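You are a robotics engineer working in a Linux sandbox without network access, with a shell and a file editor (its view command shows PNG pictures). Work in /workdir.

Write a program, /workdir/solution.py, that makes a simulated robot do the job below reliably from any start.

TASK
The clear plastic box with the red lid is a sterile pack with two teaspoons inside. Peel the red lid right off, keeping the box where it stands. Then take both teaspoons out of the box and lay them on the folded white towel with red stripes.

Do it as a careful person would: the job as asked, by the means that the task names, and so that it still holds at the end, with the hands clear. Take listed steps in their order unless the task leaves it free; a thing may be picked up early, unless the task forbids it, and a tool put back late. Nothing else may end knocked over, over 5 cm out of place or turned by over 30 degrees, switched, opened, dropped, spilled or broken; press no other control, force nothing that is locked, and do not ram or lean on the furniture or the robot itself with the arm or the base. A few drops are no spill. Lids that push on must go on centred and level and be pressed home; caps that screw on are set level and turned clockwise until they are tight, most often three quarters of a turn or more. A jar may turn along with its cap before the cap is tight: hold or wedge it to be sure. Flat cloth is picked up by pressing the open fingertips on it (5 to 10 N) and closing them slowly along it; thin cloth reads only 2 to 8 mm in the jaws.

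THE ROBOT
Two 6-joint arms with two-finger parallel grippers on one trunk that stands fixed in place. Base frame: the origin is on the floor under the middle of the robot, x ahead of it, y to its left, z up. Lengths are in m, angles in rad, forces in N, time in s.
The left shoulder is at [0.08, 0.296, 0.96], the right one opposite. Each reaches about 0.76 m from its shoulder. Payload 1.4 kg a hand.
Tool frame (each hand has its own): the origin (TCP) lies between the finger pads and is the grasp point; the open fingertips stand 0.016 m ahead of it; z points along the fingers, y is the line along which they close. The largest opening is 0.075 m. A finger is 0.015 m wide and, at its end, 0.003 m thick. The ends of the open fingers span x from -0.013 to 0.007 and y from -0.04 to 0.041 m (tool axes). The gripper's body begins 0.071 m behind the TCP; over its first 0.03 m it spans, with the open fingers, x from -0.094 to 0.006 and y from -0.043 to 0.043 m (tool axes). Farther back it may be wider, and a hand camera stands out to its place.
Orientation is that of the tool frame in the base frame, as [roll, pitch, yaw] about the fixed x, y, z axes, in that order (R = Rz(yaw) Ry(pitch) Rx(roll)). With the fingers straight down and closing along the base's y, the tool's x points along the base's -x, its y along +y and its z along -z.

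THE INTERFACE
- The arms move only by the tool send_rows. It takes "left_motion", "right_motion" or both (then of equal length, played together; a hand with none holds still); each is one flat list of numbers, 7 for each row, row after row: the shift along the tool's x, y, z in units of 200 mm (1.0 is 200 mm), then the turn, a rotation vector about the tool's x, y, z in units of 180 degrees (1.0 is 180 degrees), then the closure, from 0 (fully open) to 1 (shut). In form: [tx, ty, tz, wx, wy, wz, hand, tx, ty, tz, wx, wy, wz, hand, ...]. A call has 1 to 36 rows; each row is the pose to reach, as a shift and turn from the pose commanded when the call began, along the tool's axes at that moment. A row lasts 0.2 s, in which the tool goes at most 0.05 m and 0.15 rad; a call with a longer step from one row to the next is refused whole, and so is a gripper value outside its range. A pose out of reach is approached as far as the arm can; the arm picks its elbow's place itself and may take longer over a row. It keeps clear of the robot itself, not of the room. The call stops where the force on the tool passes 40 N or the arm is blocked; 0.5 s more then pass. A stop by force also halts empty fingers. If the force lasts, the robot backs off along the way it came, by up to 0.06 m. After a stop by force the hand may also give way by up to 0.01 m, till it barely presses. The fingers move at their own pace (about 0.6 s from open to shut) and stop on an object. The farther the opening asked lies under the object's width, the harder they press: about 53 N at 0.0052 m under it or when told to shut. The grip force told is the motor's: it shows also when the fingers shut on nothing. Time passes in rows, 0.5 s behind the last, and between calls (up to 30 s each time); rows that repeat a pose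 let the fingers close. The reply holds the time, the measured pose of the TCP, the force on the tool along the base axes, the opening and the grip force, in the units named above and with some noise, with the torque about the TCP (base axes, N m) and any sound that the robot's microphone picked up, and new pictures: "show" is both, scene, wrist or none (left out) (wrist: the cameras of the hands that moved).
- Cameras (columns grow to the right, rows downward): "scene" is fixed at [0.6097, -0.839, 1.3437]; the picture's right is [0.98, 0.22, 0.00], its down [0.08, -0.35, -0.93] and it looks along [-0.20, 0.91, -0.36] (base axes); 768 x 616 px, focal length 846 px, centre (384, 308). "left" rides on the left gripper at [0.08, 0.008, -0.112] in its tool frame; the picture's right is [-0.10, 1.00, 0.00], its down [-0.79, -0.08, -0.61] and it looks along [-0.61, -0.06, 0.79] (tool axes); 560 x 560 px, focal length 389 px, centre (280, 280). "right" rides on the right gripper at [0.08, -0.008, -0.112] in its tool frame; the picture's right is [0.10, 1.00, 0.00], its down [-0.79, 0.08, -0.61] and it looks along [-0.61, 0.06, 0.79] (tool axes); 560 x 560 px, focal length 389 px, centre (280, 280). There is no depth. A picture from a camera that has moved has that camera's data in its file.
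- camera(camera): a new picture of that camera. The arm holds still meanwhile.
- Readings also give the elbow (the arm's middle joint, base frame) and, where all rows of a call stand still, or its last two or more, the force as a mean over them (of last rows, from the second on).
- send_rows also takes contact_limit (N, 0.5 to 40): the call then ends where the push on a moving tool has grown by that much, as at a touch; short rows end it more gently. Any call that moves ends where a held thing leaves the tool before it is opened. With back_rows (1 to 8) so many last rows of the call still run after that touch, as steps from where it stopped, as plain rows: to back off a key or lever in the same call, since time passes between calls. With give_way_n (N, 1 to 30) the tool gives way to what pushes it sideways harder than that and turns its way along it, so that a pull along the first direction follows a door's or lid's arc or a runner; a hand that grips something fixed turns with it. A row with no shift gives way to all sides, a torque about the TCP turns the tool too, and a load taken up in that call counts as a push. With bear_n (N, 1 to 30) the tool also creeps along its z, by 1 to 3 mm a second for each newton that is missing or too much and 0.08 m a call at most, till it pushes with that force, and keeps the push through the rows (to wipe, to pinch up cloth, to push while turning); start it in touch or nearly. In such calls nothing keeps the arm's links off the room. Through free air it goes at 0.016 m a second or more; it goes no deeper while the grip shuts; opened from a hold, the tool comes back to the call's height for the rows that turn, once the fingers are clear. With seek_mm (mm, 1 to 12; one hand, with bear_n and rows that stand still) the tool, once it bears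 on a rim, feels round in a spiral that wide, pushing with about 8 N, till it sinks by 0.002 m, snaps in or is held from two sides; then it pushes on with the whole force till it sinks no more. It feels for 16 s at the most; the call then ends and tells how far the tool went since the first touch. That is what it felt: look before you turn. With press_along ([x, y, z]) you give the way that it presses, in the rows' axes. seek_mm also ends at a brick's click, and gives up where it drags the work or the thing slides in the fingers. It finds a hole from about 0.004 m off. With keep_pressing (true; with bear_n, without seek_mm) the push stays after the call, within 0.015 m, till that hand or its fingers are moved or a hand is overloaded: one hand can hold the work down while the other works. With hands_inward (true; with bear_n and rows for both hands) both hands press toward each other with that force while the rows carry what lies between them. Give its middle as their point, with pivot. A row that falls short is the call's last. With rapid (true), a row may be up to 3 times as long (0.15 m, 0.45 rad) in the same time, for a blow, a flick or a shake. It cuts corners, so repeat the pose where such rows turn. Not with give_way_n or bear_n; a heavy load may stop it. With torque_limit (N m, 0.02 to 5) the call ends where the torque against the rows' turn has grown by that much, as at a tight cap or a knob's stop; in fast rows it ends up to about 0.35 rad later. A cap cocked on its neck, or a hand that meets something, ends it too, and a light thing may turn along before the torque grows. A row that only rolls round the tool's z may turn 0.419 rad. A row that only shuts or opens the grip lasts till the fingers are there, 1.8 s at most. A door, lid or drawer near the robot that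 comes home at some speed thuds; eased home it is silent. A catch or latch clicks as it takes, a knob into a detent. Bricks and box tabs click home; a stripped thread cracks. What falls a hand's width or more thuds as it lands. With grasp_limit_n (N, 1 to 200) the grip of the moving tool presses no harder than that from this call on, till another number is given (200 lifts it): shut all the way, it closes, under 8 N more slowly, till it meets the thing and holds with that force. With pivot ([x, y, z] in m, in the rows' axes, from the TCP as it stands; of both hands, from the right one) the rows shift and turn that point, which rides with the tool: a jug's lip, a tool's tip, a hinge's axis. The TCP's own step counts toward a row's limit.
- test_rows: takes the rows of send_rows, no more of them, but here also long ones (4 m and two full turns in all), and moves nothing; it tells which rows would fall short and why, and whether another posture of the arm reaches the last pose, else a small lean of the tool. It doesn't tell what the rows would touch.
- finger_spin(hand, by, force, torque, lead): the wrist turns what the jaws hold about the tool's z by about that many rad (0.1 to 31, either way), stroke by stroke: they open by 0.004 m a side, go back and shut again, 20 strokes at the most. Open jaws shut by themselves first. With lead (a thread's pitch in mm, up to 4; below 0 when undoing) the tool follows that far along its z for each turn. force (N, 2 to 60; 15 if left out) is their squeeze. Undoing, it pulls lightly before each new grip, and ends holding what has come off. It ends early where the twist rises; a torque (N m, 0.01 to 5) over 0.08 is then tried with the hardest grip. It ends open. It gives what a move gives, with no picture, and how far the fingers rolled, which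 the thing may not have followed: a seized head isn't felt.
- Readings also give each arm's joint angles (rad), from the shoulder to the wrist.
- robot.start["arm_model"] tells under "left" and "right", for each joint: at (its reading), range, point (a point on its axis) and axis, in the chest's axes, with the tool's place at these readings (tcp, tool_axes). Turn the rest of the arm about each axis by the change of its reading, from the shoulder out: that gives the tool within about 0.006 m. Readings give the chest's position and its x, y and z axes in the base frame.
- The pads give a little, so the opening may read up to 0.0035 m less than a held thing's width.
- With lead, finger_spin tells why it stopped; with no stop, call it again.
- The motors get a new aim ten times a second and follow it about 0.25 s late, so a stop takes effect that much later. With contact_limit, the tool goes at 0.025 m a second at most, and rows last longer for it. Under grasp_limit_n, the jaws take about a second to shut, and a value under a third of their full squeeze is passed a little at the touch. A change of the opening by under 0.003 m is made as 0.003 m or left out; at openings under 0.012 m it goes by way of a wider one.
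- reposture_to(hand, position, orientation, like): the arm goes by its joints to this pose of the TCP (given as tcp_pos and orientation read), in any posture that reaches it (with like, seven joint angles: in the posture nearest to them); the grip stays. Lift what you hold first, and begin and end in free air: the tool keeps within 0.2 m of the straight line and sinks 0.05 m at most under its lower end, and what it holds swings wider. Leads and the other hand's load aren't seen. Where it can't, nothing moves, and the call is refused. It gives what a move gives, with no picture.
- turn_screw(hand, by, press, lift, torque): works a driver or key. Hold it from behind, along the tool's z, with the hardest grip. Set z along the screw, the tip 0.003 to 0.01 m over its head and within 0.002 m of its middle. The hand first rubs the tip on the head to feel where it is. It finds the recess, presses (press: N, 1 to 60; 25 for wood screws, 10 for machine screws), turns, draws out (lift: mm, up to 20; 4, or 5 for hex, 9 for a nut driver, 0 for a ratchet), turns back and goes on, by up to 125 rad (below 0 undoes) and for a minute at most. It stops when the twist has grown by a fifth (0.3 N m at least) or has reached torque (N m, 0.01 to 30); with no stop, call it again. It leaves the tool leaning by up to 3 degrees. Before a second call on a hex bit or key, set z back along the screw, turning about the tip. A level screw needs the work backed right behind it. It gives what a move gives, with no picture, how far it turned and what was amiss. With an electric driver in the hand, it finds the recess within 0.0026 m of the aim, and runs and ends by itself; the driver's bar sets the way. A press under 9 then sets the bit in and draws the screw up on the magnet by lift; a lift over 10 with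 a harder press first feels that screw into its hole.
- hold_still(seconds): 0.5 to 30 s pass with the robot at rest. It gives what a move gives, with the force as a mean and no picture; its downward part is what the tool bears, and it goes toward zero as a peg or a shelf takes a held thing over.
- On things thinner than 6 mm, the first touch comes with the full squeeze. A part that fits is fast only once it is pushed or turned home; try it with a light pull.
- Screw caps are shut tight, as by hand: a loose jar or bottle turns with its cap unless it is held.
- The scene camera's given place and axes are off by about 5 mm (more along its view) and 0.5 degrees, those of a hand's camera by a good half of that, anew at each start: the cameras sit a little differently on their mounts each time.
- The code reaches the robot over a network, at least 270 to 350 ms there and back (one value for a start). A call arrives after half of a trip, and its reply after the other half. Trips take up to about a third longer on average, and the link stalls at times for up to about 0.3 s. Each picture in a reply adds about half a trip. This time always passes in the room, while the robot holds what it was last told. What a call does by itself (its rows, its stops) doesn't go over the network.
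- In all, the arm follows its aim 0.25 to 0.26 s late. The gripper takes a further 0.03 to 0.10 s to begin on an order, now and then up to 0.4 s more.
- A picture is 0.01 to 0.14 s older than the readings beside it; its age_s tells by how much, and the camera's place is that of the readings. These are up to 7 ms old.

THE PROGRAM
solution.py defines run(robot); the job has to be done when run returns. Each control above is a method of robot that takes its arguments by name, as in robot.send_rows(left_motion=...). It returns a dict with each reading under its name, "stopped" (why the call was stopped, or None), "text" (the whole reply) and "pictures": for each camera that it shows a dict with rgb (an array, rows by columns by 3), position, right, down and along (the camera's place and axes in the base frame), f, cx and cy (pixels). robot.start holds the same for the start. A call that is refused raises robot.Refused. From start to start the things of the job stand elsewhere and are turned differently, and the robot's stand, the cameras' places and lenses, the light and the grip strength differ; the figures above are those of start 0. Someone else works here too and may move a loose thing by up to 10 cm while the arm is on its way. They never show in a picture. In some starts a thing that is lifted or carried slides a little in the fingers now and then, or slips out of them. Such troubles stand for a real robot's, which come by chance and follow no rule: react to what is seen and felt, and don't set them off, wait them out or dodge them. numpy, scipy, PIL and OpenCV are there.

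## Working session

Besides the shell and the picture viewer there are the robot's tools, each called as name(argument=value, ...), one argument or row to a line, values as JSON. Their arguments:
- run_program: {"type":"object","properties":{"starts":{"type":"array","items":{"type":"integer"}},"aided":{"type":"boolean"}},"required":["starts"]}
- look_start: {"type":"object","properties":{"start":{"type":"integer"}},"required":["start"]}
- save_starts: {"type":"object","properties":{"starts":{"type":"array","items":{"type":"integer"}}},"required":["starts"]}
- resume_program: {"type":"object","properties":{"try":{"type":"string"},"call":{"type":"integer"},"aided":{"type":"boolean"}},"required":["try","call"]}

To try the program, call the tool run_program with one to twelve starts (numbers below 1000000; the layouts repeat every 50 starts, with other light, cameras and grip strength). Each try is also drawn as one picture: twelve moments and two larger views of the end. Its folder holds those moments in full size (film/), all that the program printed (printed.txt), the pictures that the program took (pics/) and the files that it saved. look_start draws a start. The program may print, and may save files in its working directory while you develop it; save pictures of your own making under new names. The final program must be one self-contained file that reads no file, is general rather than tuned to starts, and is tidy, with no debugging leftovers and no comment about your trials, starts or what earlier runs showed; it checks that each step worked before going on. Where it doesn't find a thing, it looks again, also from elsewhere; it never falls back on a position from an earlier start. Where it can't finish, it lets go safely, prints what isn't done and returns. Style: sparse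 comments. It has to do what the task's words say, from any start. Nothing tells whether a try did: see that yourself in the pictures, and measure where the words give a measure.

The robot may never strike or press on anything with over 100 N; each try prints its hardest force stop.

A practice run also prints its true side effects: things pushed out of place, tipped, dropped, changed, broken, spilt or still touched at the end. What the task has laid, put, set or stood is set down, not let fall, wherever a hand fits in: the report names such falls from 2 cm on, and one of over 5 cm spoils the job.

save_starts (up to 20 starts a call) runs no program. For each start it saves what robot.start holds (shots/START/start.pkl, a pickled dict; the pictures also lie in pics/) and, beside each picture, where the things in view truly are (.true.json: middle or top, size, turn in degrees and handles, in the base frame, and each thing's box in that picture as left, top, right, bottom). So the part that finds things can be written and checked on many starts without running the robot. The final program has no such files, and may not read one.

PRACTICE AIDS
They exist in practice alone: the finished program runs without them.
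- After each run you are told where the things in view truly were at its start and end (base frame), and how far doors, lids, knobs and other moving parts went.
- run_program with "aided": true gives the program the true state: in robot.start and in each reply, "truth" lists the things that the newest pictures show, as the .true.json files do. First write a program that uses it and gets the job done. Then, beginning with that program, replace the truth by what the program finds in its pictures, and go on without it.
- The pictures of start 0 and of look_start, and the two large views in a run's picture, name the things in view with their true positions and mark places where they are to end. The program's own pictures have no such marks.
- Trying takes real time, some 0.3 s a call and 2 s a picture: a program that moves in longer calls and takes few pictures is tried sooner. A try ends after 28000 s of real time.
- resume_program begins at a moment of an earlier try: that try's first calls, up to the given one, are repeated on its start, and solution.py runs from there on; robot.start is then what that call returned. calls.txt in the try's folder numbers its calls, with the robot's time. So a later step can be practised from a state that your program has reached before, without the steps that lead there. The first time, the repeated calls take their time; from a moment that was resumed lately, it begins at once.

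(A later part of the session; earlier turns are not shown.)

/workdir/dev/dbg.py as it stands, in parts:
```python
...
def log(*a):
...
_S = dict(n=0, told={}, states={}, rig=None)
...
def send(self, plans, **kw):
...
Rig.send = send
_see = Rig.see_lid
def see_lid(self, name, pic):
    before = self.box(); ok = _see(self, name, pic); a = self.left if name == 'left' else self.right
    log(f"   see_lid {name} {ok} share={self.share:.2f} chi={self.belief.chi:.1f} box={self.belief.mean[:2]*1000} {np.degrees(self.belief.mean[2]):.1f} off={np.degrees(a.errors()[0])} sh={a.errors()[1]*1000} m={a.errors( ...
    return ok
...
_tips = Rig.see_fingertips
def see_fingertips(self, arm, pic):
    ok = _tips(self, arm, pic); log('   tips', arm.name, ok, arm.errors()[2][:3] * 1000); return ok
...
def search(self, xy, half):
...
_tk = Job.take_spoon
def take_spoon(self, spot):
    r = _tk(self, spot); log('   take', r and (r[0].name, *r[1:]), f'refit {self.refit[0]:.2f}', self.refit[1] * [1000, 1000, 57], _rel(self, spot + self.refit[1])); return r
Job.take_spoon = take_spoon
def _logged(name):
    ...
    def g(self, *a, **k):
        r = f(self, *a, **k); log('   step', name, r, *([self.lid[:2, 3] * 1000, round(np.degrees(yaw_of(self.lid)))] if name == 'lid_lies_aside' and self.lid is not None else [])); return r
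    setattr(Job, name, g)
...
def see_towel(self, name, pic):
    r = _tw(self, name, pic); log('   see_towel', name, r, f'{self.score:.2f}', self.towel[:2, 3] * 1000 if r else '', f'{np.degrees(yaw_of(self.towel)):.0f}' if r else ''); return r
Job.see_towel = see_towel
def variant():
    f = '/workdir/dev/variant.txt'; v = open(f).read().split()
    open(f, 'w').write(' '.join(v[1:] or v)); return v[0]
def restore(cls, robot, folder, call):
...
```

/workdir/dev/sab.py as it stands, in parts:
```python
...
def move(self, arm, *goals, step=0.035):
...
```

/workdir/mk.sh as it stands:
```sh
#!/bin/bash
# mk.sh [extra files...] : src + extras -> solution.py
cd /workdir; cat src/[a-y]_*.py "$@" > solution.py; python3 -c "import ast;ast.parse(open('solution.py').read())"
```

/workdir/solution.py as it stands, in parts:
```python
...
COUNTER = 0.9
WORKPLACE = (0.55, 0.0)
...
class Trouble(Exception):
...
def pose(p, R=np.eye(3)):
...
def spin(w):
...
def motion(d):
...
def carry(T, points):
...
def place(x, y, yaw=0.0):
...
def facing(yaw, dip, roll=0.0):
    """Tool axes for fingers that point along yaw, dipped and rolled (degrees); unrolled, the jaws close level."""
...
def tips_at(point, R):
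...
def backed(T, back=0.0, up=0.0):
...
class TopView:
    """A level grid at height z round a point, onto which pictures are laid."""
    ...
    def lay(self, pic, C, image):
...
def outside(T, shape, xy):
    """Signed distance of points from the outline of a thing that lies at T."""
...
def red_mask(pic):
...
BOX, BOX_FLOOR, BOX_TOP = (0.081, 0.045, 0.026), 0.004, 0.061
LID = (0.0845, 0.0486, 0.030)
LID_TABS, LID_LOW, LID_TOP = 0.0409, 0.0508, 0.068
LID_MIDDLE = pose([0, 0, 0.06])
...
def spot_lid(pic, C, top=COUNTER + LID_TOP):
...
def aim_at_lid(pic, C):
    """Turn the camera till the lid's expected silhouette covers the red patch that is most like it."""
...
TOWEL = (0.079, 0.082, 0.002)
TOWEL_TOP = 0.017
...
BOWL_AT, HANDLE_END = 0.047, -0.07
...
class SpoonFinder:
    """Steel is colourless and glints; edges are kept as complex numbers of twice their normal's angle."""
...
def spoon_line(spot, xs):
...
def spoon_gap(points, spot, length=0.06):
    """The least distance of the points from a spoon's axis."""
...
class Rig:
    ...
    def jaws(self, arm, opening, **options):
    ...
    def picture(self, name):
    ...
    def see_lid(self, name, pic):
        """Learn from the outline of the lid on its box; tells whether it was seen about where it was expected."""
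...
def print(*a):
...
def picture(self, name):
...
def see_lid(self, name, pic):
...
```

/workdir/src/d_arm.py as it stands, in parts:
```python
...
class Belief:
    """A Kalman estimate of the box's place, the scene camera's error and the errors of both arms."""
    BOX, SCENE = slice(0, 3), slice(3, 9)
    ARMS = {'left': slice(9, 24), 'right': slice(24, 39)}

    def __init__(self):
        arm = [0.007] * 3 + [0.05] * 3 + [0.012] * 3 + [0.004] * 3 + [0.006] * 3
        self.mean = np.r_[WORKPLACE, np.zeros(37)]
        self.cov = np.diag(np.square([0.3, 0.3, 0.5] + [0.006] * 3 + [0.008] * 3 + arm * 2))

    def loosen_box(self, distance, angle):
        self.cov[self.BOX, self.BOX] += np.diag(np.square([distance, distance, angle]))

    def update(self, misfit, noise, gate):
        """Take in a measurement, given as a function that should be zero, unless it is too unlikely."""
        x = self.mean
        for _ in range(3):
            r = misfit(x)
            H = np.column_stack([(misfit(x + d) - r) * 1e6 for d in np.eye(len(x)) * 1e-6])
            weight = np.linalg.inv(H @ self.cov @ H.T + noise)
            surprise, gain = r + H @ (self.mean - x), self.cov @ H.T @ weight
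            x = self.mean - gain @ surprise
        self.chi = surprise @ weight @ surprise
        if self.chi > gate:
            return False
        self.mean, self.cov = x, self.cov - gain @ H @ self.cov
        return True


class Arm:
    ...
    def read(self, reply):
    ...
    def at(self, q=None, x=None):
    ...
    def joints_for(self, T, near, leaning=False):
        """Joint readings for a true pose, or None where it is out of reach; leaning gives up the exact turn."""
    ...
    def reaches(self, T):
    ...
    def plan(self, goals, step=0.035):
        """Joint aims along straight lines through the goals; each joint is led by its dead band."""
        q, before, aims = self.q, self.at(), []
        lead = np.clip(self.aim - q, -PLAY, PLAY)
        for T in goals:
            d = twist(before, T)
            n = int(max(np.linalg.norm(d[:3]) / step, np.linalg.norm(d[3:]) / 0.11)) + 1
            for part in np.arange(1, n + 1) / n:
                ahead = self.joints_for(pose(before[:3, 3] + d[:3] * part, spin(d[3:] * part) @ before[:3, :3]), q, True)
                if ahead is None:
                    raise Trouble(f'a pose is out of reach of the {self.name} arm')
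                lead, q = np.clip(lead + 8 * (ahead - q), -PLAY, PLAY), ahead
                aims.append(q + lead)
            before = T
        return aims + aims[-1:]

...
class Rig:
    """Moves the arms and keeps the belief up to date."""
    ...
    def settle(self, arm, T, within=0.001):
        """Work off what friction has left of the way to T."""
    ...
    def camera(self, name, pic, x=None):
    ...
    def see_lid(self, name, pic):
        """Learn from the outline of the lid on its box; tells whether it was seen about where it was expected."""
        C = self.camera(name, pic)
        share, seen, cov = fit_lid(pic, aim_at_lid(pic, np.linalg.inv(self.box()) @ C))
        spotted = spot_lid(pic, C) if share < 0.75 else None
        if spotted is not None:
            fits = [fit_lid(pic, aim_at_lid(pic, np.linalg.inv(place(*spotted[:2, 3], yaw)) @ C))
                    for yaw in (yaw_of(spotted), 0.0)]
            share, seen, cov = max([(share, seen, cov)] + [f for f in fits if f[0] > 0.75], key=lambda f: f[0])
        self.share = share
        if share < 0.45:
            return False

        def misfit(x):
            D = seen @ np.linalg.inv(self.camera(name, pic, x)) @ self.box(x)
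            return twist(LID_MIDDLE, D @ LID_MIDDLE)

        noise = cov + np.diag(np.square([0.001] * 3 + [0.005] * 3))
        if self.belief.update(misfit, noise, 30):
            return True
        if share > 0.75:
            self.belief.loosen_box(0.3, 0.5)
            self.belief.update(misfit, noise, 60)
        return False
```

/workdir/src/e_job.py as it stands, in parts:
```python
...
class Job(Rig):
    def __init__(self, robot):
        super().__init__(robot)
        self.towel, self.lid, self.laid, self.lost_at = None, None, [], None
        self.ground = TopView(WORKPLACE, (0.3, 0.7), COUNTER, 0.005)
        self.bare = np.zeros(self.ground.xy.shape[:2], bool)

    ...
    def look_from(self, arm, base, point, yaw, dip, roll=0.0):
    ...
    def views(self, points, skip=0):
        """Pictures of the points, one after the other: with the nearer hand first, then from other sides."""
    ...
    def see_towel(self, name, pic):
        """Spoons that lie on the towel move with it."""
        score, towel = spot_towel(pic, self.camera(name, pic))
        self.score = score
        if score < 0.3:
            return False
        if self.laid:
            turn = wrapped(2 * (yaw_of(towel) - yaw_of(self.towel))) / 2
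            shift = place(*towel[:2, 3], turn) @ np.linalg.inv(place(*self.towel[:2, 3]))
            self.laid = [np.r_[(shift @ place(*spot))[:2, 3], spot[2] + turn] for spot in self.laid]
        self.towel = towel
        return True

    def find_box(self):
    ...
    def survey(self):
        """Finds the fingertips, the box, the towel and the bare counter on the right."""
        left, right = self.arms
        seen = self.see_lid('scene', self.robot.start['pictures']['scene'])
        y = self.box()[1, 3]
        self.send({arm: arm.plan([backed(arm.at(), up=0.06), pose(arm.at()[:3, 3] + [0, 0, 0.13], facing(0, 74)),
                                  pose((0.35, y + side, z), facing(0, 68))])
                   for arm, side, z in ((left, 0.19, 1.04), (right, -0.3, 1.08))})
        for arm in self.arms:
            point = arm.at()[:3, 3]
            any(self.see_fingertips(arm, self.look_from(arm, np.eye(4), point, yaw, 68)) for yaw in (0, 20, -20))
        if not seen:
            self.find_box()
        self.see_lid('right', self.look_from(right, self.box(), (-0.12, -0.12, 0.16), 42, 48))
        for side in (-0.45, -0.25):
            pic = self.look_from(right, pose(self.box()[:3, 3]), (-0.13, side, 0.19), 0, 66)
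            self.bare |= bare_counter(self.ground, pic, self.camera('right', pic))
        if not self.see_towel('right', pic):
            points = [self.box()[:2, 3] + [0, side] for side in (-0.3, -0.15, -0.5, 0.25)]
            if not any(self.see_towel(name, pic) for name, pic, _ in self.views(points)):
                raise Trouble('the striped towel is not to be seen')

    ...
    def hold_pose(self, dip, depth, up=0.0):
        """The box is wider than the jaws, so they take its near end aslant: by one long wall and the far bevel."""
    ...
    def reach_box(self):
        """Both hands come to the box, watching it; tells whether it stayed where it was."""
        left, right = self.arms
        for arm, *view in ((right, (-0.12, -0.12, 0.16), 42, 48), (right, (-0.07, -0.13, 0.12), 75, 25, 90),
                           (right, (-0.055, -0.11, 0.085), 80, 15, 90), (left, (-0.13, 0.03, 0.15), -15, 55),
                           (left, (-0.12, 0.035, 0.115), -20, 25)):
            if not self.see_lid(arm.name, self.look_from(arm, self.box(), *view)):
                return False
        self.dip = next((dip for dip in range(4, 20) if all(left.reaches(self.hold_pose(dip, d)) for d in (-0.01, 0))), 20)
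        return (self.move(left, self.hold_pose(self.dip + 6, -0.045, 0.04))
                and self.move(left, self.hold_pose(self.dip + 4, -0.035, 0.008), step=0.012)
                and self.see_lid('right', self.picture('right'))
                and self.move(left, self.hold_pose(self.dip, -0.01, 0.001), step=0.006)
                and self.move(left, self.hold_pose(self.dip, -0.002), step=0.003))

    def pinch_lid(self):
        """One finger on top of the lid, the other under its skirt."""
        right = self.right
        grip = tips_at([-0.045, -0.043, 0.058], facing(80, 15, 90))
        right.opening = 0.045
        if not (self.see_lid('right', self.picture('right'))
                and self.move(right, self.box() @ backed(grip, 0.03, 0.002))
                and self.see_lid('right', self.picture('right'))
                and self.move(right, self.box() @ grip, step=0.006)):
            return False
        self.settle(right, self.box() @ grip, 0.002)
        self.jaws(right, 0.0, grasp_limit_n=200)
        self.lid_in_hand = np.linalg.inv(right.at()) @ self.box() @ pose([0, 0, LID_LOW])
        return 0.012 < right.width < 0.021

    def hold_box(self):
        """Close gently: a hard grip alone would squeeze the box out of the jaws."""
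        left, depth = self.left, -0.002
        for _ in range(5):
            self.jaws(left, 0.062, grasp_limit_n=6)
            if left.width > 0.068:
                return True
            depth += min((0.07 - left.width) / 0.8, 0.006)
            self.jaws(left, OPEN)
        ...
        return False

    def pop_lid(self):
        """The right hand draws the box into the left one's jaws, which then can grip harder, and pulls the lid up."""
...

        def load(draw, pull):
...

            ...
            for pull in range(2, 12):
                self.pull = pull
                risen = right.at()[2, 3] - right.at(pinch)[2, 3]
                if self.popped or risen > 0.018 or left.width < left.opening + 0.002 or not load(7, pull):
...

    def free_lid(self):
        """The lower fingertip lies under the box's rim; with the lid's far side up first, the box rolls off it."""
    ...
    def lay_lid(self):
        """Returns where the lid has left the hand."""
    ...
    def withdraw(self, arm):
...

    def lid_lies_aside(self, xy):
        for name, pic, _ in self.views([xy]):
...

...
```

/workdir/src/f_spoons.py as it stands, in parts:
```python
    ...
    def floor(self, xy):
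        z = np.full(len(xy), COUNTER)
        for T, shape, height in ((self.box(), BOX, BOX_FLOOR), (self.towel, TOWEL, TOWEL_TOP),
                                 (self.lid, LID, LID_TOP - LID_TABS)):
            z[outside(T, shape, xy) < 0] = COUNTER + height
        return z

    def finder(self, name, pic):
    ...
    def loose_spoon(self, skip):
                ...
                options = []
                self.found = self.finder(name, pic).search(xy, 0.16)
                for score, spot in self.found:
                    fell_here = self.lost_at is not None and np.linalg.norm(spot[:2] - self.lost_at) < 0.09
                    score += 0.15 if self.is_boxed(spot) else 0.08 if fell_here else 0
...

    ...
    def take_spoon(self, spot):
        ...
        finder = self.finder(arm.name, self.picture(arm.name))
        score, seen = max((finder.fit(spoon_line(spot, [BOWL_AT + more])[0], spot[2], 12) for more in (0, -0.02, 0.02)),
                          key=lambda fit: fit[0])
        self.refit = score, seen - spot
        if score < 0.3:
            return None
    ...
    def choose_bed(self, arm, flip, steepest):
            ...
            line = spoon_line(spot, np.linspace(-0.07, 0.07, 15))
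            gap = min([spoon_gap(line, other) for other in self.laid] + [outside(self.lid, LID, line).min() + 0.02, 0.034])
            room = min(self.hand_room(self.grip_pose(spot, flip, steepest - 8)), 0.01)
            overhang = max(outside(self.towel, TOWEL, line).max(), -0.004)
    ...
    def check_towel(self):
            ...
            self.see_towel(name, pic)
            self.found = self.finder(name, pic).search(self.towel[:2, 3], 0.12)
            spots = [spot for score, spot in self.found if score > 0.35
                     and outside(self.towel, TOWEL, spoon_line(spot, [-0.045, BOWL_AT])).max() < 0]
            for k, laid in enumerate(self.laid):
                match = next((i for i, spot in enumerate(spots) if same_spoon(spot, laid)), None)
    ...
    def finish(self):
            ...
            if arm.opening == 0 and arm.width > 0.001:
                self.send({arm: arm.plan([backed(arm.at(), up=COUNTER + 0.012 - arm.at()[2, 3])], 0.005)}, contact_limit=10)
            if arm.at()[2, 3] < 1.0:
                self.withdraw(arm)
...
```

```bash
cd /workdir; cp -r src old/src_041; python3 - <<'EOF'
import re
def sub(f, a, b):
    s = open(f).read(); assert s.count(a) == 1, (f, a, s.count(a)); open(f, 'w').write(s.replace(a, b))
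d='src/d_arm.py'; e='src/e_job.py'; f='src/f_spoons.py'
sub(d, '''    """A Kalman estimate of the box's place, the scene camera's error and the errors of both arms."""
    BOX, SCENE = slice(0, 3), slice(3, 9)
''', '''    """A Kalman estimate of the box's place, the lid's seat on it, and the errors of the scene camera and the arms."""
    BOX, SCENE, SEAT = slice(0, 3), slice(3, 9), slice(39, 45)
''')
sub(d, '''        self.mean = np.r_[WORKPLACE, np.zeros(37)]
        self.cov = np.diag(np.square([0.3, 0.3, 0.5] + [0.006] * 3 + [0.008] * 3 + arm * 2))

    def loosen_box(self, distance, angle):
        self.cov[self.BOX, self.BOX] += np.diag(np.square([distance, distance, angle]))
''', '''        self.mean = np.r_[WORKPLACE, np.zeros(43)]
        self.cov = np.diag(np.square([0.3, 0.3, 0.5] + [0.006] * 3 + [0.008] * 3 + arm * 2 + [0.0] * 6))

    def loosen(self, part, spreads):
        self.cov[part, part] += np.diag(np.square(spreads))
''')
sub(d, '''        self.chi = surprise @ weight @ surprise
        if self.chi > gate:
''', '''        if surprise @ weight @ surprise > gate:
''')
sub(d, '''    def see_fingertips(self''', '''    def seat(self, x=None):
        """The box's frame as the lid has it, which differs only once the lid has come loose."""
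        shift = motion((self.belief.mean if x is None else x)[Belief.SEAT])
        return self.box(x) @ LID_MIDDLE @ shift @ np.linalg.inv(LID_MIDDLE)

    def see_fingertips(self''')
sub(d, "aim_at_lid(pic, np.linalg.inv(self.box()) @ C))", "aim_at_lid(pic, np.linalg.inv(self.seat()) @ C))")
sub(d, "        self.share = share\n", "")
sub(d, "@ self.box(x)\n            return twist", "@ self.seat(x)\n            return twist")
sub(d, "self.belief.loosen_box(0.3, 0.5)", "self.belief.loosen(Belief.BOX, [0.3, 0.3, 0.5])")
sub(d, '''                ahead = self.joints_for(pose(before[:3, 3] + d[:3] * part, spin(d[3:] * part) @ before[:3, :3]), q, True)
''', '''                between = pose(before[:3, 3] + d[:3] * part, spin(d[3:] * part) @ before[:3, :3])
                ahead = self.joints_for(between, q, leaning=True)
''')
sub(e, "        self.score = score\n", "")
sub(e, "                self.pull = pull\n", "")
sub(e, '''            any(self.see_fingertips(arm, self.look_from(arm, np.eye(4), point, yaw, 68)) for yaw in (0, 20, -20))
''', '''            for yaw in (0, 20, -20):
                if self.see_fingertips(arm, self.look_from(arm, np.eye(4), point, yaw, 68)):
                    break
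''')
sub(e, '''        self.dip = next((dip for dip in range(4, 20) if all(left.reaches(self.hold_pose(dip, d)) for d in (-0.01, 0))), 20)
''', '''        dips = (dip for dip in range(4, 20) if all(left.reaches(self.hold_pose(dip, depth)) for depth in (-0.01, 0)))
        self.dip = next(dips, 20)
''')
sub(e, "self.towel, self.lid, self.laid, self.lost_at = None, None, [], None\n", "self.towel = self.lid = self.lid_in_hand = self.dip = self.lost_at = None\n        self.laid = []\n")
sub(e, "self.move(right, self.box() @ backed(grip, 0.03, 0.002))", "self.move(right, self.seat() @ backed(grip, 0.03, 0.002))")
sub(e, "self.move(right, self.box() @ grip, step=0.006)", "self.move(right, self.seat() @ grip, step=0.006)")
sub(e, "self.settle(right, self.box() @ grip, 0.002)", "self.settle(right, self.seat() @ grip, 0.002)")
sub(e, "np.linalg.inv(right.at()) @ self.box() @ pose([0, 0, LID_LOW])", "np.linalg.inv(right.at()) @ self.seat() @ pose([0, 0, LID_LOW])")
s = open(e).read(); i = s.index('    def lid_lies_aside')
s = s[:i] + '''    def lid_is_off(self, xy):
        """The lid is seen lying aside, near where it left the hand, or else the box is seen uncovered."""
        box, lid = self.box(), None
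        for name, pic, _ in self.views([xy]):
            lid = spot_lid(pic, self.camera(name, pic), COUNTER + LID_TOP - LID_TABS)
            if lid is not None:
                break
        if lid is None or outside(box, BOX, lid[:2, 3]) < 0.03:
            top = TopView(box[:2, 3], (0.1, 0.1), COUNTER + BOX_TOP, 0.004)
            mouth = outside(box, BOX, top.xy) < -0.008
            covers = (top.lay(pic, self.camera(name, pic), red_mask(pic))[mouth].mean()
                      for name, pic, _ in self.views([box[:2, 3]]))
            if next(covers, 1.0) > 0.3:
                return False
        self.lid = place(*xy) if lid is None else lid
        return True

    def remove_lid(self):
        for attempt in range(6):
            held = self.reach_box() and self.pinch_lid() and self.hold_box()
            lifted = held and (self.pop_lid() or attempt > 1) and self.free_lid()
            xy = self.lay_lid() if lifted else self.box()[:2, 3]
            for arm in self.arms[::-1]:
                self.withdraw(arm)
            if lifted or self.popped:
                if self.lid_is_off(xy):
                    return
                self.belief.loosen(Belief.SEAT, [0.01] * 3 + [0.1] * 3)
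            self.find_box()
        raise Trouble('the lid does not come off')
'''
open(e, 'w').write(s)
sub(f, '''((self.box(), BOX, BOX_FLOOR), (self.towel, TOWEL, TOWEL_TOP),
                                 (self.lid, LID, LID_TOP - LID_TABS)):''', '''((self.towel, TOWEL, TOWEL_TOP), (self.lid, LID, LID_TOP - LID_TABS),
                                 (self.box(), BOX, BOX_FLOOR)):''')
sub(f, '''                self.found = self.finder(name, pic).search(xy, 0.16)
                for score, spot in self.found:
''', '''                for score, spot in self.finder(name, pic).search(xy, 0.16):
''')
sub(f, "        self.refit = score, seen - spot\n", "")
sub(f, '''        score, seen = max((finder.fit(spoon_line(spot, [BOWL_AT + more])[0], spot[2], 12) for more in (0, -0.02, 0.02)),
                          key=lambda fit: fit[0])
''', '''        fits = [finder.fit(bowl, spot[2], 12) for bowl in spoon_line(spot, BOWL_AT + np.array([0, -0.02, 0.02]))]
        score, seen = max(fits, key=lambda fit: fit[0])
''')
sub(f, '''            self.found = self.finder(name, pic).search(self.towel[:2, 3], 0.12)
            spots = [spot for score, spot in self.found if score > 0.35
                     and outside(self.towel, TOWEL, spoon_line(spot, [-0.045, BOWL_AT])).max() < 0]
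''', '''            spots = [spot for score, spot in self.finder(name, pic).search(self.towel[:2, 3], 0.12)
                     if score > 0.35 and outside(self.towel, TOWEL, spoon_line(spot, [-0.045, BOWL_AT])).max() < 0]
''')
sub(f, '''            gap = min([spoon_gap(line, other) for other in self.laid] + [outside(self.lid, LID, line).min() + 0.02, 0.034])
''', '''            gap = min(0.034, outside(self.lid, LID, line).min() + 0.02, *(spoon_gap(line, laid) for laid in self.laid))
''')
sub(f, '''                self.send({arm: arm.plan([backed(arm.at(), up=COUNTER + 0.012 - arm.at()[2, 3])], 0.005)}, contact_limit=10)
''', '''                down = backed(arm.at(), up=COUNTER + 0.012 - arm.at()[2, 3])
                self.send({arm: arm.plan([down], 0.005)}, contact_limit=10)
''')
# dev logging without hooks in the program
g='dev/dbg.py'
sub(g, "_see = Rig.see_lid\n", '''_fl = fit_lid
def fit_lid(*a):
    r = _fl(*a); _S['share'] = max(_S.get('share', 0), r[0]); return r
_up = Belief.update
def update(self, misfit, noise, gate):
    x = self.mean; r = misfit(x); H = np.column_stack([(misfit(x + d) - r) * 1e6 for d in np.eye(len(x)) * 1e-6])
    _S['chi'] = r @ np.linalg.inv(H @ self.cov @ H.T + noise) @ r
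    return _up(self, misfit, noise, gate)
Belief.update = update
_st = spot_towel
def spot_towel(*a):
    r = _st(*a); _S['score'] = r[0]; return r
_ft = SpoonFinder.fit
def fit(self, *a):
    r = _ft(self, *a); _S.setdefault('fits', []).append(r); return r
SpoonFinder.fit = fit
_see = Rig.see_lid
''')
sub(g, "    before = self.box(); ok", "    _S['share'] = 0; ok")
sub(g, "share={self.share:.2f} chi={self.belief.chi:.1f}", "share={_S['share']:.2f} chi={_S.get('chi', 0):.1f}")
sub(g, "{np.degrees(self.belief.mean[2]):.1f} off=", "{np.degrees(self.belief.mean[2]):.1f} {self.belief.mean[39:] * ([1000] * 3 + [57] * 3) if self.belief.mean[39:].any() else ''} off=")
sub(g, "    r = _tk(self, spot); log(", "    r = _tk(self, spot); b = max(_S['fits'][-3:], key=lambda f: f[0]); self.refit = b[0], b[1] - spot; log(")
sub(g, "f'{self.score:.2f}'", "f\"{_S['score']:.2f}\"")
s=open(g).read().replace('lid_lies_aside','lid_is_off'); open(g,'w').write(s)
sub(g, """    f = '/workdir/dev/variant.txt'; v = open(f).read().split()
    open(f, 'w').write(' '.join(v[1:] or v)); return v[0]""", """    import fcntl
    with open('/workdir/dev/variant.txt', 'r+') as f:
        fcntl.flock(f, fcntl.LOCK_EX); v = f.read().split(); f.seek(0); f.truncate(); f.write(' '.join(v[1:] or v)); f.flush()
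    return v[0]""")
EOF
./mk.sh; awk 'length>120{print FILENAME": "FNR": "length}' solution.py; python3 -m pyflakes solution.py 2>&1 | head; grep -h VARIANT runs/041*/log.txt
echo "free:0.8 free:0.5 lid:0.1 lid:0.2 spoon:0.3 bed:0.5" > dev/variant.txt; ./mk.sh dev/dbg.py dev/sab.py
```

```text
solution.py: 322: 124
solution.py: 376: 125
solution.py: 1154: 122
python3.13: No module named pyflakes
VARIANT free:0.6
VARIANT lid:0.1
VARIANT lid:0.35
```

run_program(
  starts=[104,59,61,62,64,65],
  aided=true,
)

```text
start 104: the program ran to its end; ended at 238 s after 123 calls; force stops 0; side effects: none; picture: runs/042_start104/film.png
truly, at the start (base frame, m): food box middle [0.55, 0.13, 0.93], turned 0.0 degrees; teaspoon middle [0.55, 0.142, 0.912], turned 1.0 degrees; folded tea towel middle [0.514, -0.089, 0.908], turned 107.0 degrees; teaspoon middle [0.55, 0.118, 0.911], turned 1.0 degrees; lid middle [0.55, 0.13, 0.959], turned 0.0 degrees; cutlery drawer middle [0.623, 0.406, 0.726], slid to 0.0 (shut 0.0, open 0.42); mug middle [0.72, 0.315, 0.947], turned -150.0 degrees; crockery cupboard door middle [0.427, -0.182, 0.475], turned to 0.0 degrees (shut 0.0, open 100.0)
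truly, at the end (base frame, m): food box middle [0.575, 0.15, 0.93], turned -11.0 degrees; teaspoon middle [0.503, -0.109, 0.924], turned -41.0 degrees; folded tea towel middle [0.517, -0.091, 0.908], turned 107.0 degrees; teaspoon middle [0.524, -0.071, 0.924], turned -40.0 degrees; lid middle [0.571, -0.299, 0.918], turned -91.0 degrees; mug middle [0.72, 0.315, 0.947], turned -150.0 degrees
truly, parts that move: cutlery drawer slides from 0 (shut) to 420 (open) mm: 0 at the start, 0 to 0 on the way, 0 at the end; crockery cupboard door turns from 0 (shut) to 100 (open) degrees: 0 at the start, 0 to 0 on the way, 0 at the end

start 59: the program ran to its end; ended at 326 s after 177 calls; force stops 0; side effects: spare towel was pushed out of place; picture: runs/042_start59/film.png
truly, at the start (base frame, m): food box middle [0.5, 0.18, 0.93], turned 0.0 degrees; teaspoon middle [0.5, 0.192, 0.912], turned 1.0 degrees; folded tea towel middle [0.462, -0.094, 0.908], turned 136.0 degrees; teaspoon middle [0.5, 0.168, 0.911], turned 1.0 degrees; lid middle [0.5, 0.18, 0.959], turned 0.0 degrees; cutlery drawer middle [0.573, 0.456, 0.726], slid to 0.0 (shut 0.0, open 0.42); mug middle [0.67, 0.365, 0.947], turned -150.0 degrees; mug middle [0.68, 0.24, 0.947], turned 160.0 degrees
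truly, at the end (base frame, m): food box middle [0.509, 0.177, 0.93], turned 5.0 degrees; teaspoon middle [0.468, -0.128, 0.924], turned -47.0 degrees; folded tea towel middle [0.459, -0.145, 0.908], turned 129.0 degrees; teaspoon middle [0.445, -0.161, 0.924], turned -51.0 degrees; mug middle [0.67, 0.365, 0.947], turned -150.0 degrees; mug middle [0.68, 0.24, 0.947], turned 160.0 degrees; side plate middle [0.72, 0.535, 0.91], turned -90.0 degrees
truly, parts that move: cutlery drawer slides from 0 (shut) to 420 (open) mm: 0 at the start, 0 to 0 on the way, 0 at the end

start 61: the program ran to its end; ended at 182 s after 98 calls; force stops 0; side effects: none; picture: runs/042_start61/film.png
truly, at the start (base frame, m): food box middle [0.5, 0.18, 0.93], turned 0.0 degrees; teaspoon middle [0.5, 0.192, 0.912], turned 1.0 degrees; folded tea towel middle [0.48, -0.174, 0.908], turned 65.0 degrees; teaspoon middle [0.5, 0.168, 0.911], turned 1.0 degrees; lid middle [0.5, 0.18, 0.959], turned 0.0 degrees; cutlery drawer middle [0.573, 0.456, 0.726], slid to 0.0 (shut 0.0, open 0.42); mug middle [0.67, 0.365, 0.947], turned -150.0 degrees; mug middle [0.68, 0.24, 0.947], turned 160.0 degrees
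truly, at the end (base frame, m): food box middle [0.497, 0.182, 0.93], turned -3.0 degrees; teaspoon middle [0.461, -0.18, 0.924], turned -47.0 degrees; folded tea towel middle [0.48, -0.174, 0.908], turned 65.0 degrees; teaspoon middle [0.49, -0.166, 0.924], turned -53.0 degrees; lid middle [0.502, 0.092, 0.918], turned -2.0 degrees; mug middle [0.67, 0.365, 0.947], turned -150.0 degrees; mug middle [0.68, 0.24, 0.947], turned 160.0 degrees; side plate middle [0.72, 0.535, 0.91], turned -90.0 degrees
truly, parts that move: cutlery drawer slides from 0 (shut) to 420 (open) mm: 0 at the start, 0 to 0 on the way, 0 at the end

start 62: the program ran to its end; ended at 454 s after 190 calls; force stops 0; side effects: none; picture: runs/042_start62/film.png
truly, at the start (base frame, m): food box middle [0.55, 0.13, 0.93], turned 0.0 degrees; teaspoon middle [0.55, 0.142, 0.912], turned 1.0 degrees; folded tea towel middle [0.518, -0.156, 0.908], turned 175.0 degrees; teaspoon middle [0.55, 0.118, 0.911], turned 1.0 degrees; lid middle [0.55, 0.13, 0.959], turned 0.0 degrees; cutlery drawer middle [0.623, 0.406, 0.726], slid to 0.0 (shut 0.0, open 0.42); mug middle [0.72, 0.315, 0.947], turned -150.0 degrees; crockery cupboard door middle [0.427, -0.182, 0.475], turned to 0.0 degrees (shut 0.0, open 100.0)
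truly, at the end (base frame, m): food box middle [0.55, 0.127, 0.93], turned -1.0 degrees; teaspoon middle [0.55, 0.139, 0.911], turned 0.0 degrees; folded tea towel middle [0.518, -0.156, 0.908], turned 175.0 degrees; teaspoon middle [0.55, 0.114, 0.911], turned 1.0 degrees; lid middle [0.548, 0.126, 0.969], turned 0.0 degrees; mug middle [0.72, 0.315, 0.947], turned -150.0 degrees
truly, parts that move: cutlery drawer slides from 0 (shut) to 420 (open) mm: 0 at the start, 0 to 0 on the way, 0 at the end; crockery cupboard door turns from 0 (shut) to 100 (open) degrees: 0 at the start, 0 to 0 on the way, 0 at the end
Not done: 2 of 2 teaspoons are not on the towel (the teaspoons keep getting away).

start 64: the program ran to its end; ended at 196 s after 106 calls; force stops 0; side effects: none; picture: runs/042_start64/film.png
truly, at the start (base frame, m): food box middle [0.5, 0.08, 0.93], turned 0.0 degrees; teaspoon middle [0.5, 0.092, 0.912], turned 1.0 degrees; folded tea towel middle [0.516, -0.126, 0.908], turned -160.0 degrees; teaspoon middle [0.5, 0.068, 0.911], turned 1.0 degrees; cutlery drawer middle [0.573, 0.356, 0.726], slid to 0.0 (shut 0.0, open 0.42); lid middle [0.5, 0.08, 0.959], turned 0.0 degrees; mug middle [0.67, 0.265, 0.947], turned -150.0 degrees; side plate middle [0.72, 0.435, 0.91], turned -90.0 degrees; crockery cupboard door middle [0.377, -0.232, 0.475], turned to 0.0 degrees (shut 0.0, open 100.0)
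truly, at the end (base frame, m): food box middle [0.502, 0.092, 0.93], turned 4.0 degrees; teaspoon middle [0.503, -0.133, 0.924], turned -44.0 degrees; folded tea towel middle [0.523, -0.14, 0.908], turned -166.0 degrees; teaspoon middle [0.545, -0.105, 0.924], turned -49.0 degrees; mug middle [0.67, 0.265, 0.947], turned -150.0 degrees; cutlery drawer middle [0.573, 0.356, 0.726], slid to 0.0 (shut 0.0, open 0.42); side plate middle [0.72, 0.435, 0.91], turned -90.0 degrees; lid middle [0.504, 0.004, 0.918], turned 4.0 degrees; tumbler middle [0.7, 0.595, 0.946], turned -90.0 degrees
truly, parts that move: cutlery drawer slides from 0 (shut) to 420 (open) mm: 0 at the start, 0 to 0 on the way, 0 at the end; crockery cupboard door turns from 0 (shut) to 100 (open) degrees: 0 at the start, 0 to 0 on the way, 0 at the end; kettle switch turns from 0 (shut) to 14 (open) degrees: 0 at the start, 0 to 0 on the way, 0 at the end

start 65: the program ran to its end; ended at 223 s after 116 calls; force stops 0; side effects: none; picture: runs/042_start65/film.png
truly, at the start (base frame, m): food box middle [0.55, 0.13, 0.93], turned 0.0 degrees; teaspoon middle [0.55, 0.142, 0.912], turned 1.0 degrees; folded tea towel middle [0.526, -0.029, 0.908], turned 98.0 degrees; teaspoon middle [0.55, 0.118, 0.911], turned 1.0 degrees; lid middle [0.55, 0.13, 0.959], turned 0.0 degrees; cutlery drawer middle [0.623, 0.406, 0.726], slid to 0.0 (shut 0.0, open 0.42); cutlery tray middle [0.64, 0.49, 0.733], turned -90.0 degrees; mug middle [0.72, 0.315, 0.947], turned -150.0 degrees; crockery cupboard door middle [0.427, -0.182, 0.475], turned to 0.0 degrees (shut 0.0, open 100.0)
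truly, at the end (base frame, m): food box middle [0.543, 0.129, 0.93], turned -5.0 degrees; teaspoon middle [0.513, -0.016, 0.924], turned 26.0 degrees; folded tea towel middle [0.527, -0.029, 0.908], turned 98.0 degrees; teaspoon middle [0.536, -0.078, 0.924], turned 7.0 degrees; lid middle [0.545, -0.231, 0.918], turned -23.0 degrees; mug middle [0.72, 0.315, 0.947], turned -150.0 degrees
truly, parts that move: cutlery drawer slides from 0 (shut) to 420 (open) mm: 0 at the start, 0 to 0 on the way, 0 at the end; crockery cupboard door turns from 0 (shut) to 100 (open) degrees: 0 at the start, 0 to 0 on the way, 0 at the end
```

```bash
cd /workdir; grep -H VARIANT runs/042*/log.txt; for s in 62; do grep -n "step\|see_lid\|heard" runs/042_start$s/log.txt | cut -c1-140 | head -40; done; echo; grep -n "step\|heard\|lid \[" runs/042_start59/log.txt | sed 's/teaspoon[^;]*\(; \|$\)//g' | cut -c1-200 | head -60
```

```text
runs/042_start104/log.txt:VARIANT spoon:0.3
runs/042_start59/log.txt:VARIANT lid:0.1
runs/042_start61/log.txt:VARIANT lid:0.2
runs/042_start62/log.txt:VARIANT free:0.5
runs/042_start64/log.txt:VARIANT free:0.8
runs/042_start65/log.txt:VARIANT bed:0.5
2:   see_lid scene True share=0.95 chi=1.0 box=[549.2 139.3] 0.2  off=[0. 0. 0. 0. 0. 0.] sh=[0. 0. 0.] m=[0. 0. 0.]
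11:   see_lid right True share=0.99 chi=1.5 box=[550.7 135.6] 0.6  off=[0.  0.  0.  0.5 1.7 0. ] sh=[-0.4  9.4 -0.6] m=[0.2 0.3 0.8]
16:   see_lid right True share=0.97 chi=0.4 box=[550.5 135.5] 0.6  off=[0.  0.1 0.  0.5 1.7 0.1] sh=[-0.1  9.5 -0.5] m=[0.2 0.3 0.8]
18:   see_lid right True share=0.94 chi=2.2 box=[550.7 135.1] 0.0  off=[ 0.1 -0.1  0.1  0.6  2.   0.5] sh=[-0.6 10.8 -0.2] m=[0.6 0.7 0.8]
20:   see_lid right True share=0.87 chi=2.7 box=[550.4 135.3] 0.2  off=[0.1 0.  0.  0.6 1.8 0.5] sh=[-0.2 10.2 -0.4] m=[0.6 0.5 0.7]
22:   see_lid left True share=0.95 chi=2.7 box=[546.9 134.3] 0.2  off=[-0.1  0.1  0.1  3.3  0.2  1. ] sh=[ 8.3  5.  -1.4] m=[-1.  -2.1  0.2]
24:   see_lid left True share=0.87 chi=2.3 box=[546.2 134.8] 0.3  off=[-0.  -0.1  0.1  3.7  0.3  1.1] sh=[ 9.4  4.1 -2.7] m=[-1.  -2.5 -0. ]
27:   see_lid right True share=0.92 chi=1.1 box=[546.2 134.8] 0.3  off=[ 0.2 -0.   0.   0.7  1.7  0.4] sh=[-3.5  9.  -0.6] m=[0.5 0.4 0.7]
31:   step reach_box True
32:   see_lid right True share=0.87 chi=3.1 box=[546.3 134.8] 0.4  off=[0.1 0.  0.1 0.6 1.8 0.5] sh=[-3.7  9.3 -0.4] m=[0.3 0.3 0.7]
34:   see_lid right True share=0.75 chi=15.7 box=[546.5 134.9] 0.6  off=[0.1 0.1 0.1 0.7 1.7 0.3] sh=[-3.6  9.7  0.2] m=[ 0.2 -0.   0.6]
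39:   step pinch_lid True
42:   step hold_box True
62:      heard: pop
69:   step pop_lid True
86:   step free_lid False
97:   step lid_is_off True [660. 104.] 0

5:      T: box [0.5, 0.18, 0.93] y0 t0; towel [0.462, -0.094, 0.908] y136 t0; lid [0.5, 0.18, 0.959] y0 t0
30:   step reach_box True
38:   step pinch_lid True
41:   step hold_box True
48:      T: lid [0.5, 0.18, 0.96] y0 t0
54:      T: box [0.499, 0.179, 0.93] y0 t0; lid [0.499, 0.179, 0.96] y0 t0
63:      heard: pop
64:      T: box [0.499, 0.18, 0.932] y0 t2; lid [0.497, 0.18, 0.965] y0 t1
67:      T: box [0.499, 0.179, 0.931] y0 t1; lid [0.499, 0.179, 0.961] y0 t1
70:   step pop_lid True
72:      T: box [0.498, 0.179, 0.93] y-1 t0; towel [0.462, -0.094, 0.908] y136 t0; lid [0.498, 0.178, 0.967] y-1 t11
74:      T: towel [0.463, -0.094, 0.908] y136 t0; lid [0.495, 0.172, 1.001] y0 t18
76:      T: lid [0.497, 0.174, 1.002] y0 t9
78:      T: box [0.498, 0.178, 0.93] y0 t0; lid [0.497, 0.174, 1.002] y0 t8
82:   step free_lid True
84:      T: lid [0.497, 0.153, 0.997] y0 t8
86:      T: towel [0.463, -0.094, 0.908] y136 t0; lid [0.497, 0.153, 0.965] y-1 t13
96:   step lid_is_off False
98:   step find_box None
113:      T: box [0.504, 0.174, 0.93] y6 t0; lid [0.506, 0.152, 0.964] y3 t13
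115:      T: box [0.508, 0.174, 0.93] y7 t0; lid [0.51, 0.151, 0.964] y4 t13
116:   step reach_box True
118:   step pinch_lid False
121:      T: lid [0.511, 0.151, 0.964] y4 t13
129:   step lid_is_off False
131:   step find_box None
146:      T: box [0.51, 0.175, 0.93] y7 t0; lid [0.513, 0.151, 0.964] y5 t13
148:      T: box [0.511, 0.175, 0.93] y8 t0; towel [0.463, -0.094, 0.908] y136 t0; lid [0.514, 0.151, 0.964] y5 t13
149:   step reach_box True
162:      T: lid [0.514, 0.153, 0.966] y5 t10
163:   step pinch_lid True
166:   step hold_box True
172:      T: lid [0.514, 0.153, 0.966] y4 t9
178:   step pop_lid True
180:      T: towel [0.479, -0.059, 0.908] y136 t0; lid [0.516, 0.153, 1.019] y4 t17
182:      T: towel [0.487, -0.055, 0.908] y136 t0; lid [0.507, 0.141, 1.081] y4 t28
184:      T: towel [0.475, -0.063, 0.908] y135 t0; lid [0.509, 0.147, 1.03] y5 t18
191:   step free_lid True
193:      T: towel [0.458, -0.142, 0.908] y129 t0; lid [0.633, 0.005, 0.948] y-81 t9
195:      T: lid [0.638, 0.009, 0.93] y-82 t19
197:      T: lid [0.637, 0.01, 0.929] y-81 t20
199:      T: lid [0.635, 0.009, 0.923] y-86 t12
201:      T: lid [0.65, 0.003, 0.918] y-95 t0
212:   step lid_is_off True [656.  -4.] 82
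233:      T: lid [0.65, 0.003, 0.918] y-95 t0
234:   step lay_spoon True
260:   step lay_spoon True
```

View /workdir/runs/042_start59/film.png

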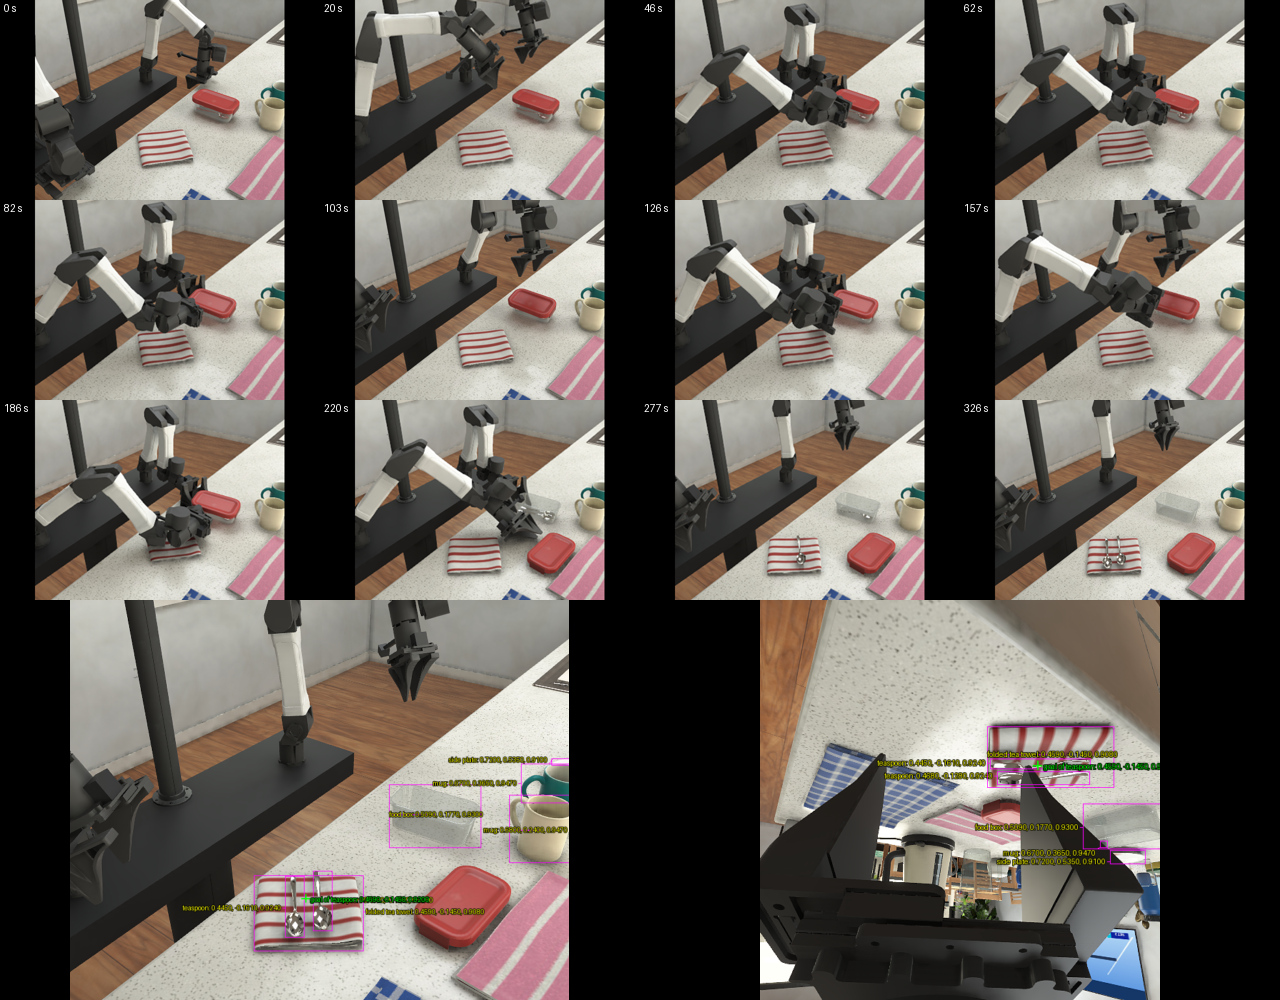

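```bash
cd /workdir; python3 - <<'EOF'
def sub(f, a, b):
    s = open(f).read(); assert s.count(a) == 1, (f, a, s.count(a)); open(f, 'w').write(s.replace(a, b))
e='src/e_job.py'
s=open(e).read(); i=s.index('    def lid_is_off'); j=s.index('    def remove_lid')
s=s[:i]+'''    def lid_is_off(self, xy):
        """Looks for the lid near where it left the hand, and whether the box is uncovered."""
        lids = (spot_lid(pic, self.camera(name, pic), COUNTER + LID_TOP - LID_TABS) for name, pic, _ in self.views([xy]))
        lid, box = next((T for T in lids if T is not None), place(*xy)), self.box()
        top = TopView(box[:2, 3], (0.1, 0.1), COUNTER + BOX_TOP, 0.004)
        mouth = outside(box, BOX, top.xy) < -0.008
        reds = (top.lay(pic, self.camera(name, pic), red_mask(pic)) for name, pic, _ in self.views([box[:2, 3]]))
        if next((red[mouth].mean() for red in reds), 1.0) > 0.3:
            return False
        self.lid = lid
        return True

'''+s[j:]
i=s.index('    def pinch_lid'); j=s.index('    def hold_box')
s=s[:i]+'''    def pinch_pose(self):
        """One finger on top of the lid, the other under its skirt."""
        return tips_at(carry(self.seat(), [-0.045, -0.043, 0.058]), self.box()[:3, :3] @ facing(80, 15, 90))

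    def pinch_lid(self):
        right = self.right
        right.opening = 0.045
        if not (self.see_lid('right', self.picture('right'))
                and self.move(right, backed(self.pinch_pose(), 0.03, 0.002))
                and self.see_lid('right', self.picture('right'))
                and self.move(right, self.pinch_pose(), step=0.006)):
            return False
        self.settle(right, self.pinch_pose(), 0.002)
        self.jaws(right, 0.0, grasp_limit_n=200)
        lid = pose(carry(self.seat(), [0, 0, LID_LOW]), self.box()[:3, :3])
        self.lid_in_hand = np.linalg.inv(right.at()) @ lid
        return 0.012 < right.width < 0.021

'''+s[j:]
open(e,'w').write(s)
EOF
./mk.sh; cat dev/ld.py; python3 - <<'EOF'
import sys,glob,pickle
sys.path.insert(0,'/workdir')
exec(open('/workdir/solution.py').read())
for f in sorted(glob.glob('/workdir/runs/04[02]_start*/state.pkl')):
    st=pickle.load(open(f,'rb')); out=[]
    for p in st['pics']:
        if p['why']=='look_at' and 'xy' in p and np.linalg.norm(p['xy']-p['box'][:2,3])<0.01:
            box=p['box']; top = TopView(box[:2, 3], (0.1, 0.1), COUNTER + BOX_TOP, 0.004)
            mouth = outside(box, BOX, top.xy) < -0.008
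            vis=top.lay(p['pic'],p['C'],np.ones((560,560),np.float32))[mouth].mean()
            out.append(f"{top.lay(p['pic'],p['C'],red_mask(p['pic']))[mouth].mean():.2f}/{vis:.2f}")
    print(f.split('/')[-2],*out)
EOF
```

```text
import pickle, json, glob, os, sys, time
from PIL import Image
exec(compile(''.join(open(f).read() for f in sorted(glob.glob('/workdir/src/[a-y]_*.py'))), 'src', 'exec'))
np.set_printoptions(precision=3, suppress=True, linewidth=170)
def load(f):
    p=json.load(open(f.replace('.png','.json'))); p['rgb']=np.array(Image.open(f).convert('RGB')); return p
def shot(st):
    s=pickle.load(open(f'/workdir/shots/{st}/start.pkl','rb')); tr=json.load(open(f'/workdir/shots/{st}/pics/000_scene.true.json'))['things']
    return s,tr
class Fake:
    def __init__(s,start): s.start=start
def sheet(ims,cols,out='/workdir/pics/m.png'):
    h=max(i.shape[0] for i in ims); w=max(i.shape[1] for i in ims); rows=(len(ims)+cols-1)//cols
    W=np.zeros((rows*h,cols*w,3),'u1')
    for k,i in enumerate(ims):
        if i.ndim==2: i=np.dstack([i]*3)
        W[k//cols*h:k//cols*h+i.shape[0],k%cols*w:k%cols*w+i.shape[1]]=i
    Image.fromarray(W).save(out)
040_start122 0.00/1.00 0.00/1.00
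040_start127 0.00/1.00 0.00/1.00
040_start52 0.00/1.00 0.00/1.00
040_start54 0.00/1.00 0.00/1.00
040_start55 0.00/1.00 0.00/1.00
040_start56 0.00/1.00 0.00/1.00
040_start57 0.00/1.00 0.00/1.00
040_start58 0.00/1.00 0.00/1.00
042_start104 0.00/1.00
042_start59 0.00/1.00 0.00/1.00
042_start61 0.11/1.00 0.02/1.00
042_start62 0.98/1.00 1.00/1.00 0.74/1.00 0.80/1.00 0.97/1.00 0.97/1.00 0.76/1.00 0.83/1.00 0.96/1.00 0.96/1.00 0.77/1.00 0.81/1.00 0.97/1.00 0.80/1.00 0.96/1.00 0.97/1.00 0.96/1.00 0.96/1.00 0.75/1.00 0.80/1.00 0.97/1.00 0.96/1.00 0.74/1.00 0.81/1.00 0.97/1.00 0.75/1.00 0.81/1.00 0.97/1.00 0.81/1.00 0.97/1.00 0.97/1.00
042_start64 0.14/1.00 0.10/1.00
042_start65 0.00/1.00 0.00/1.00
```

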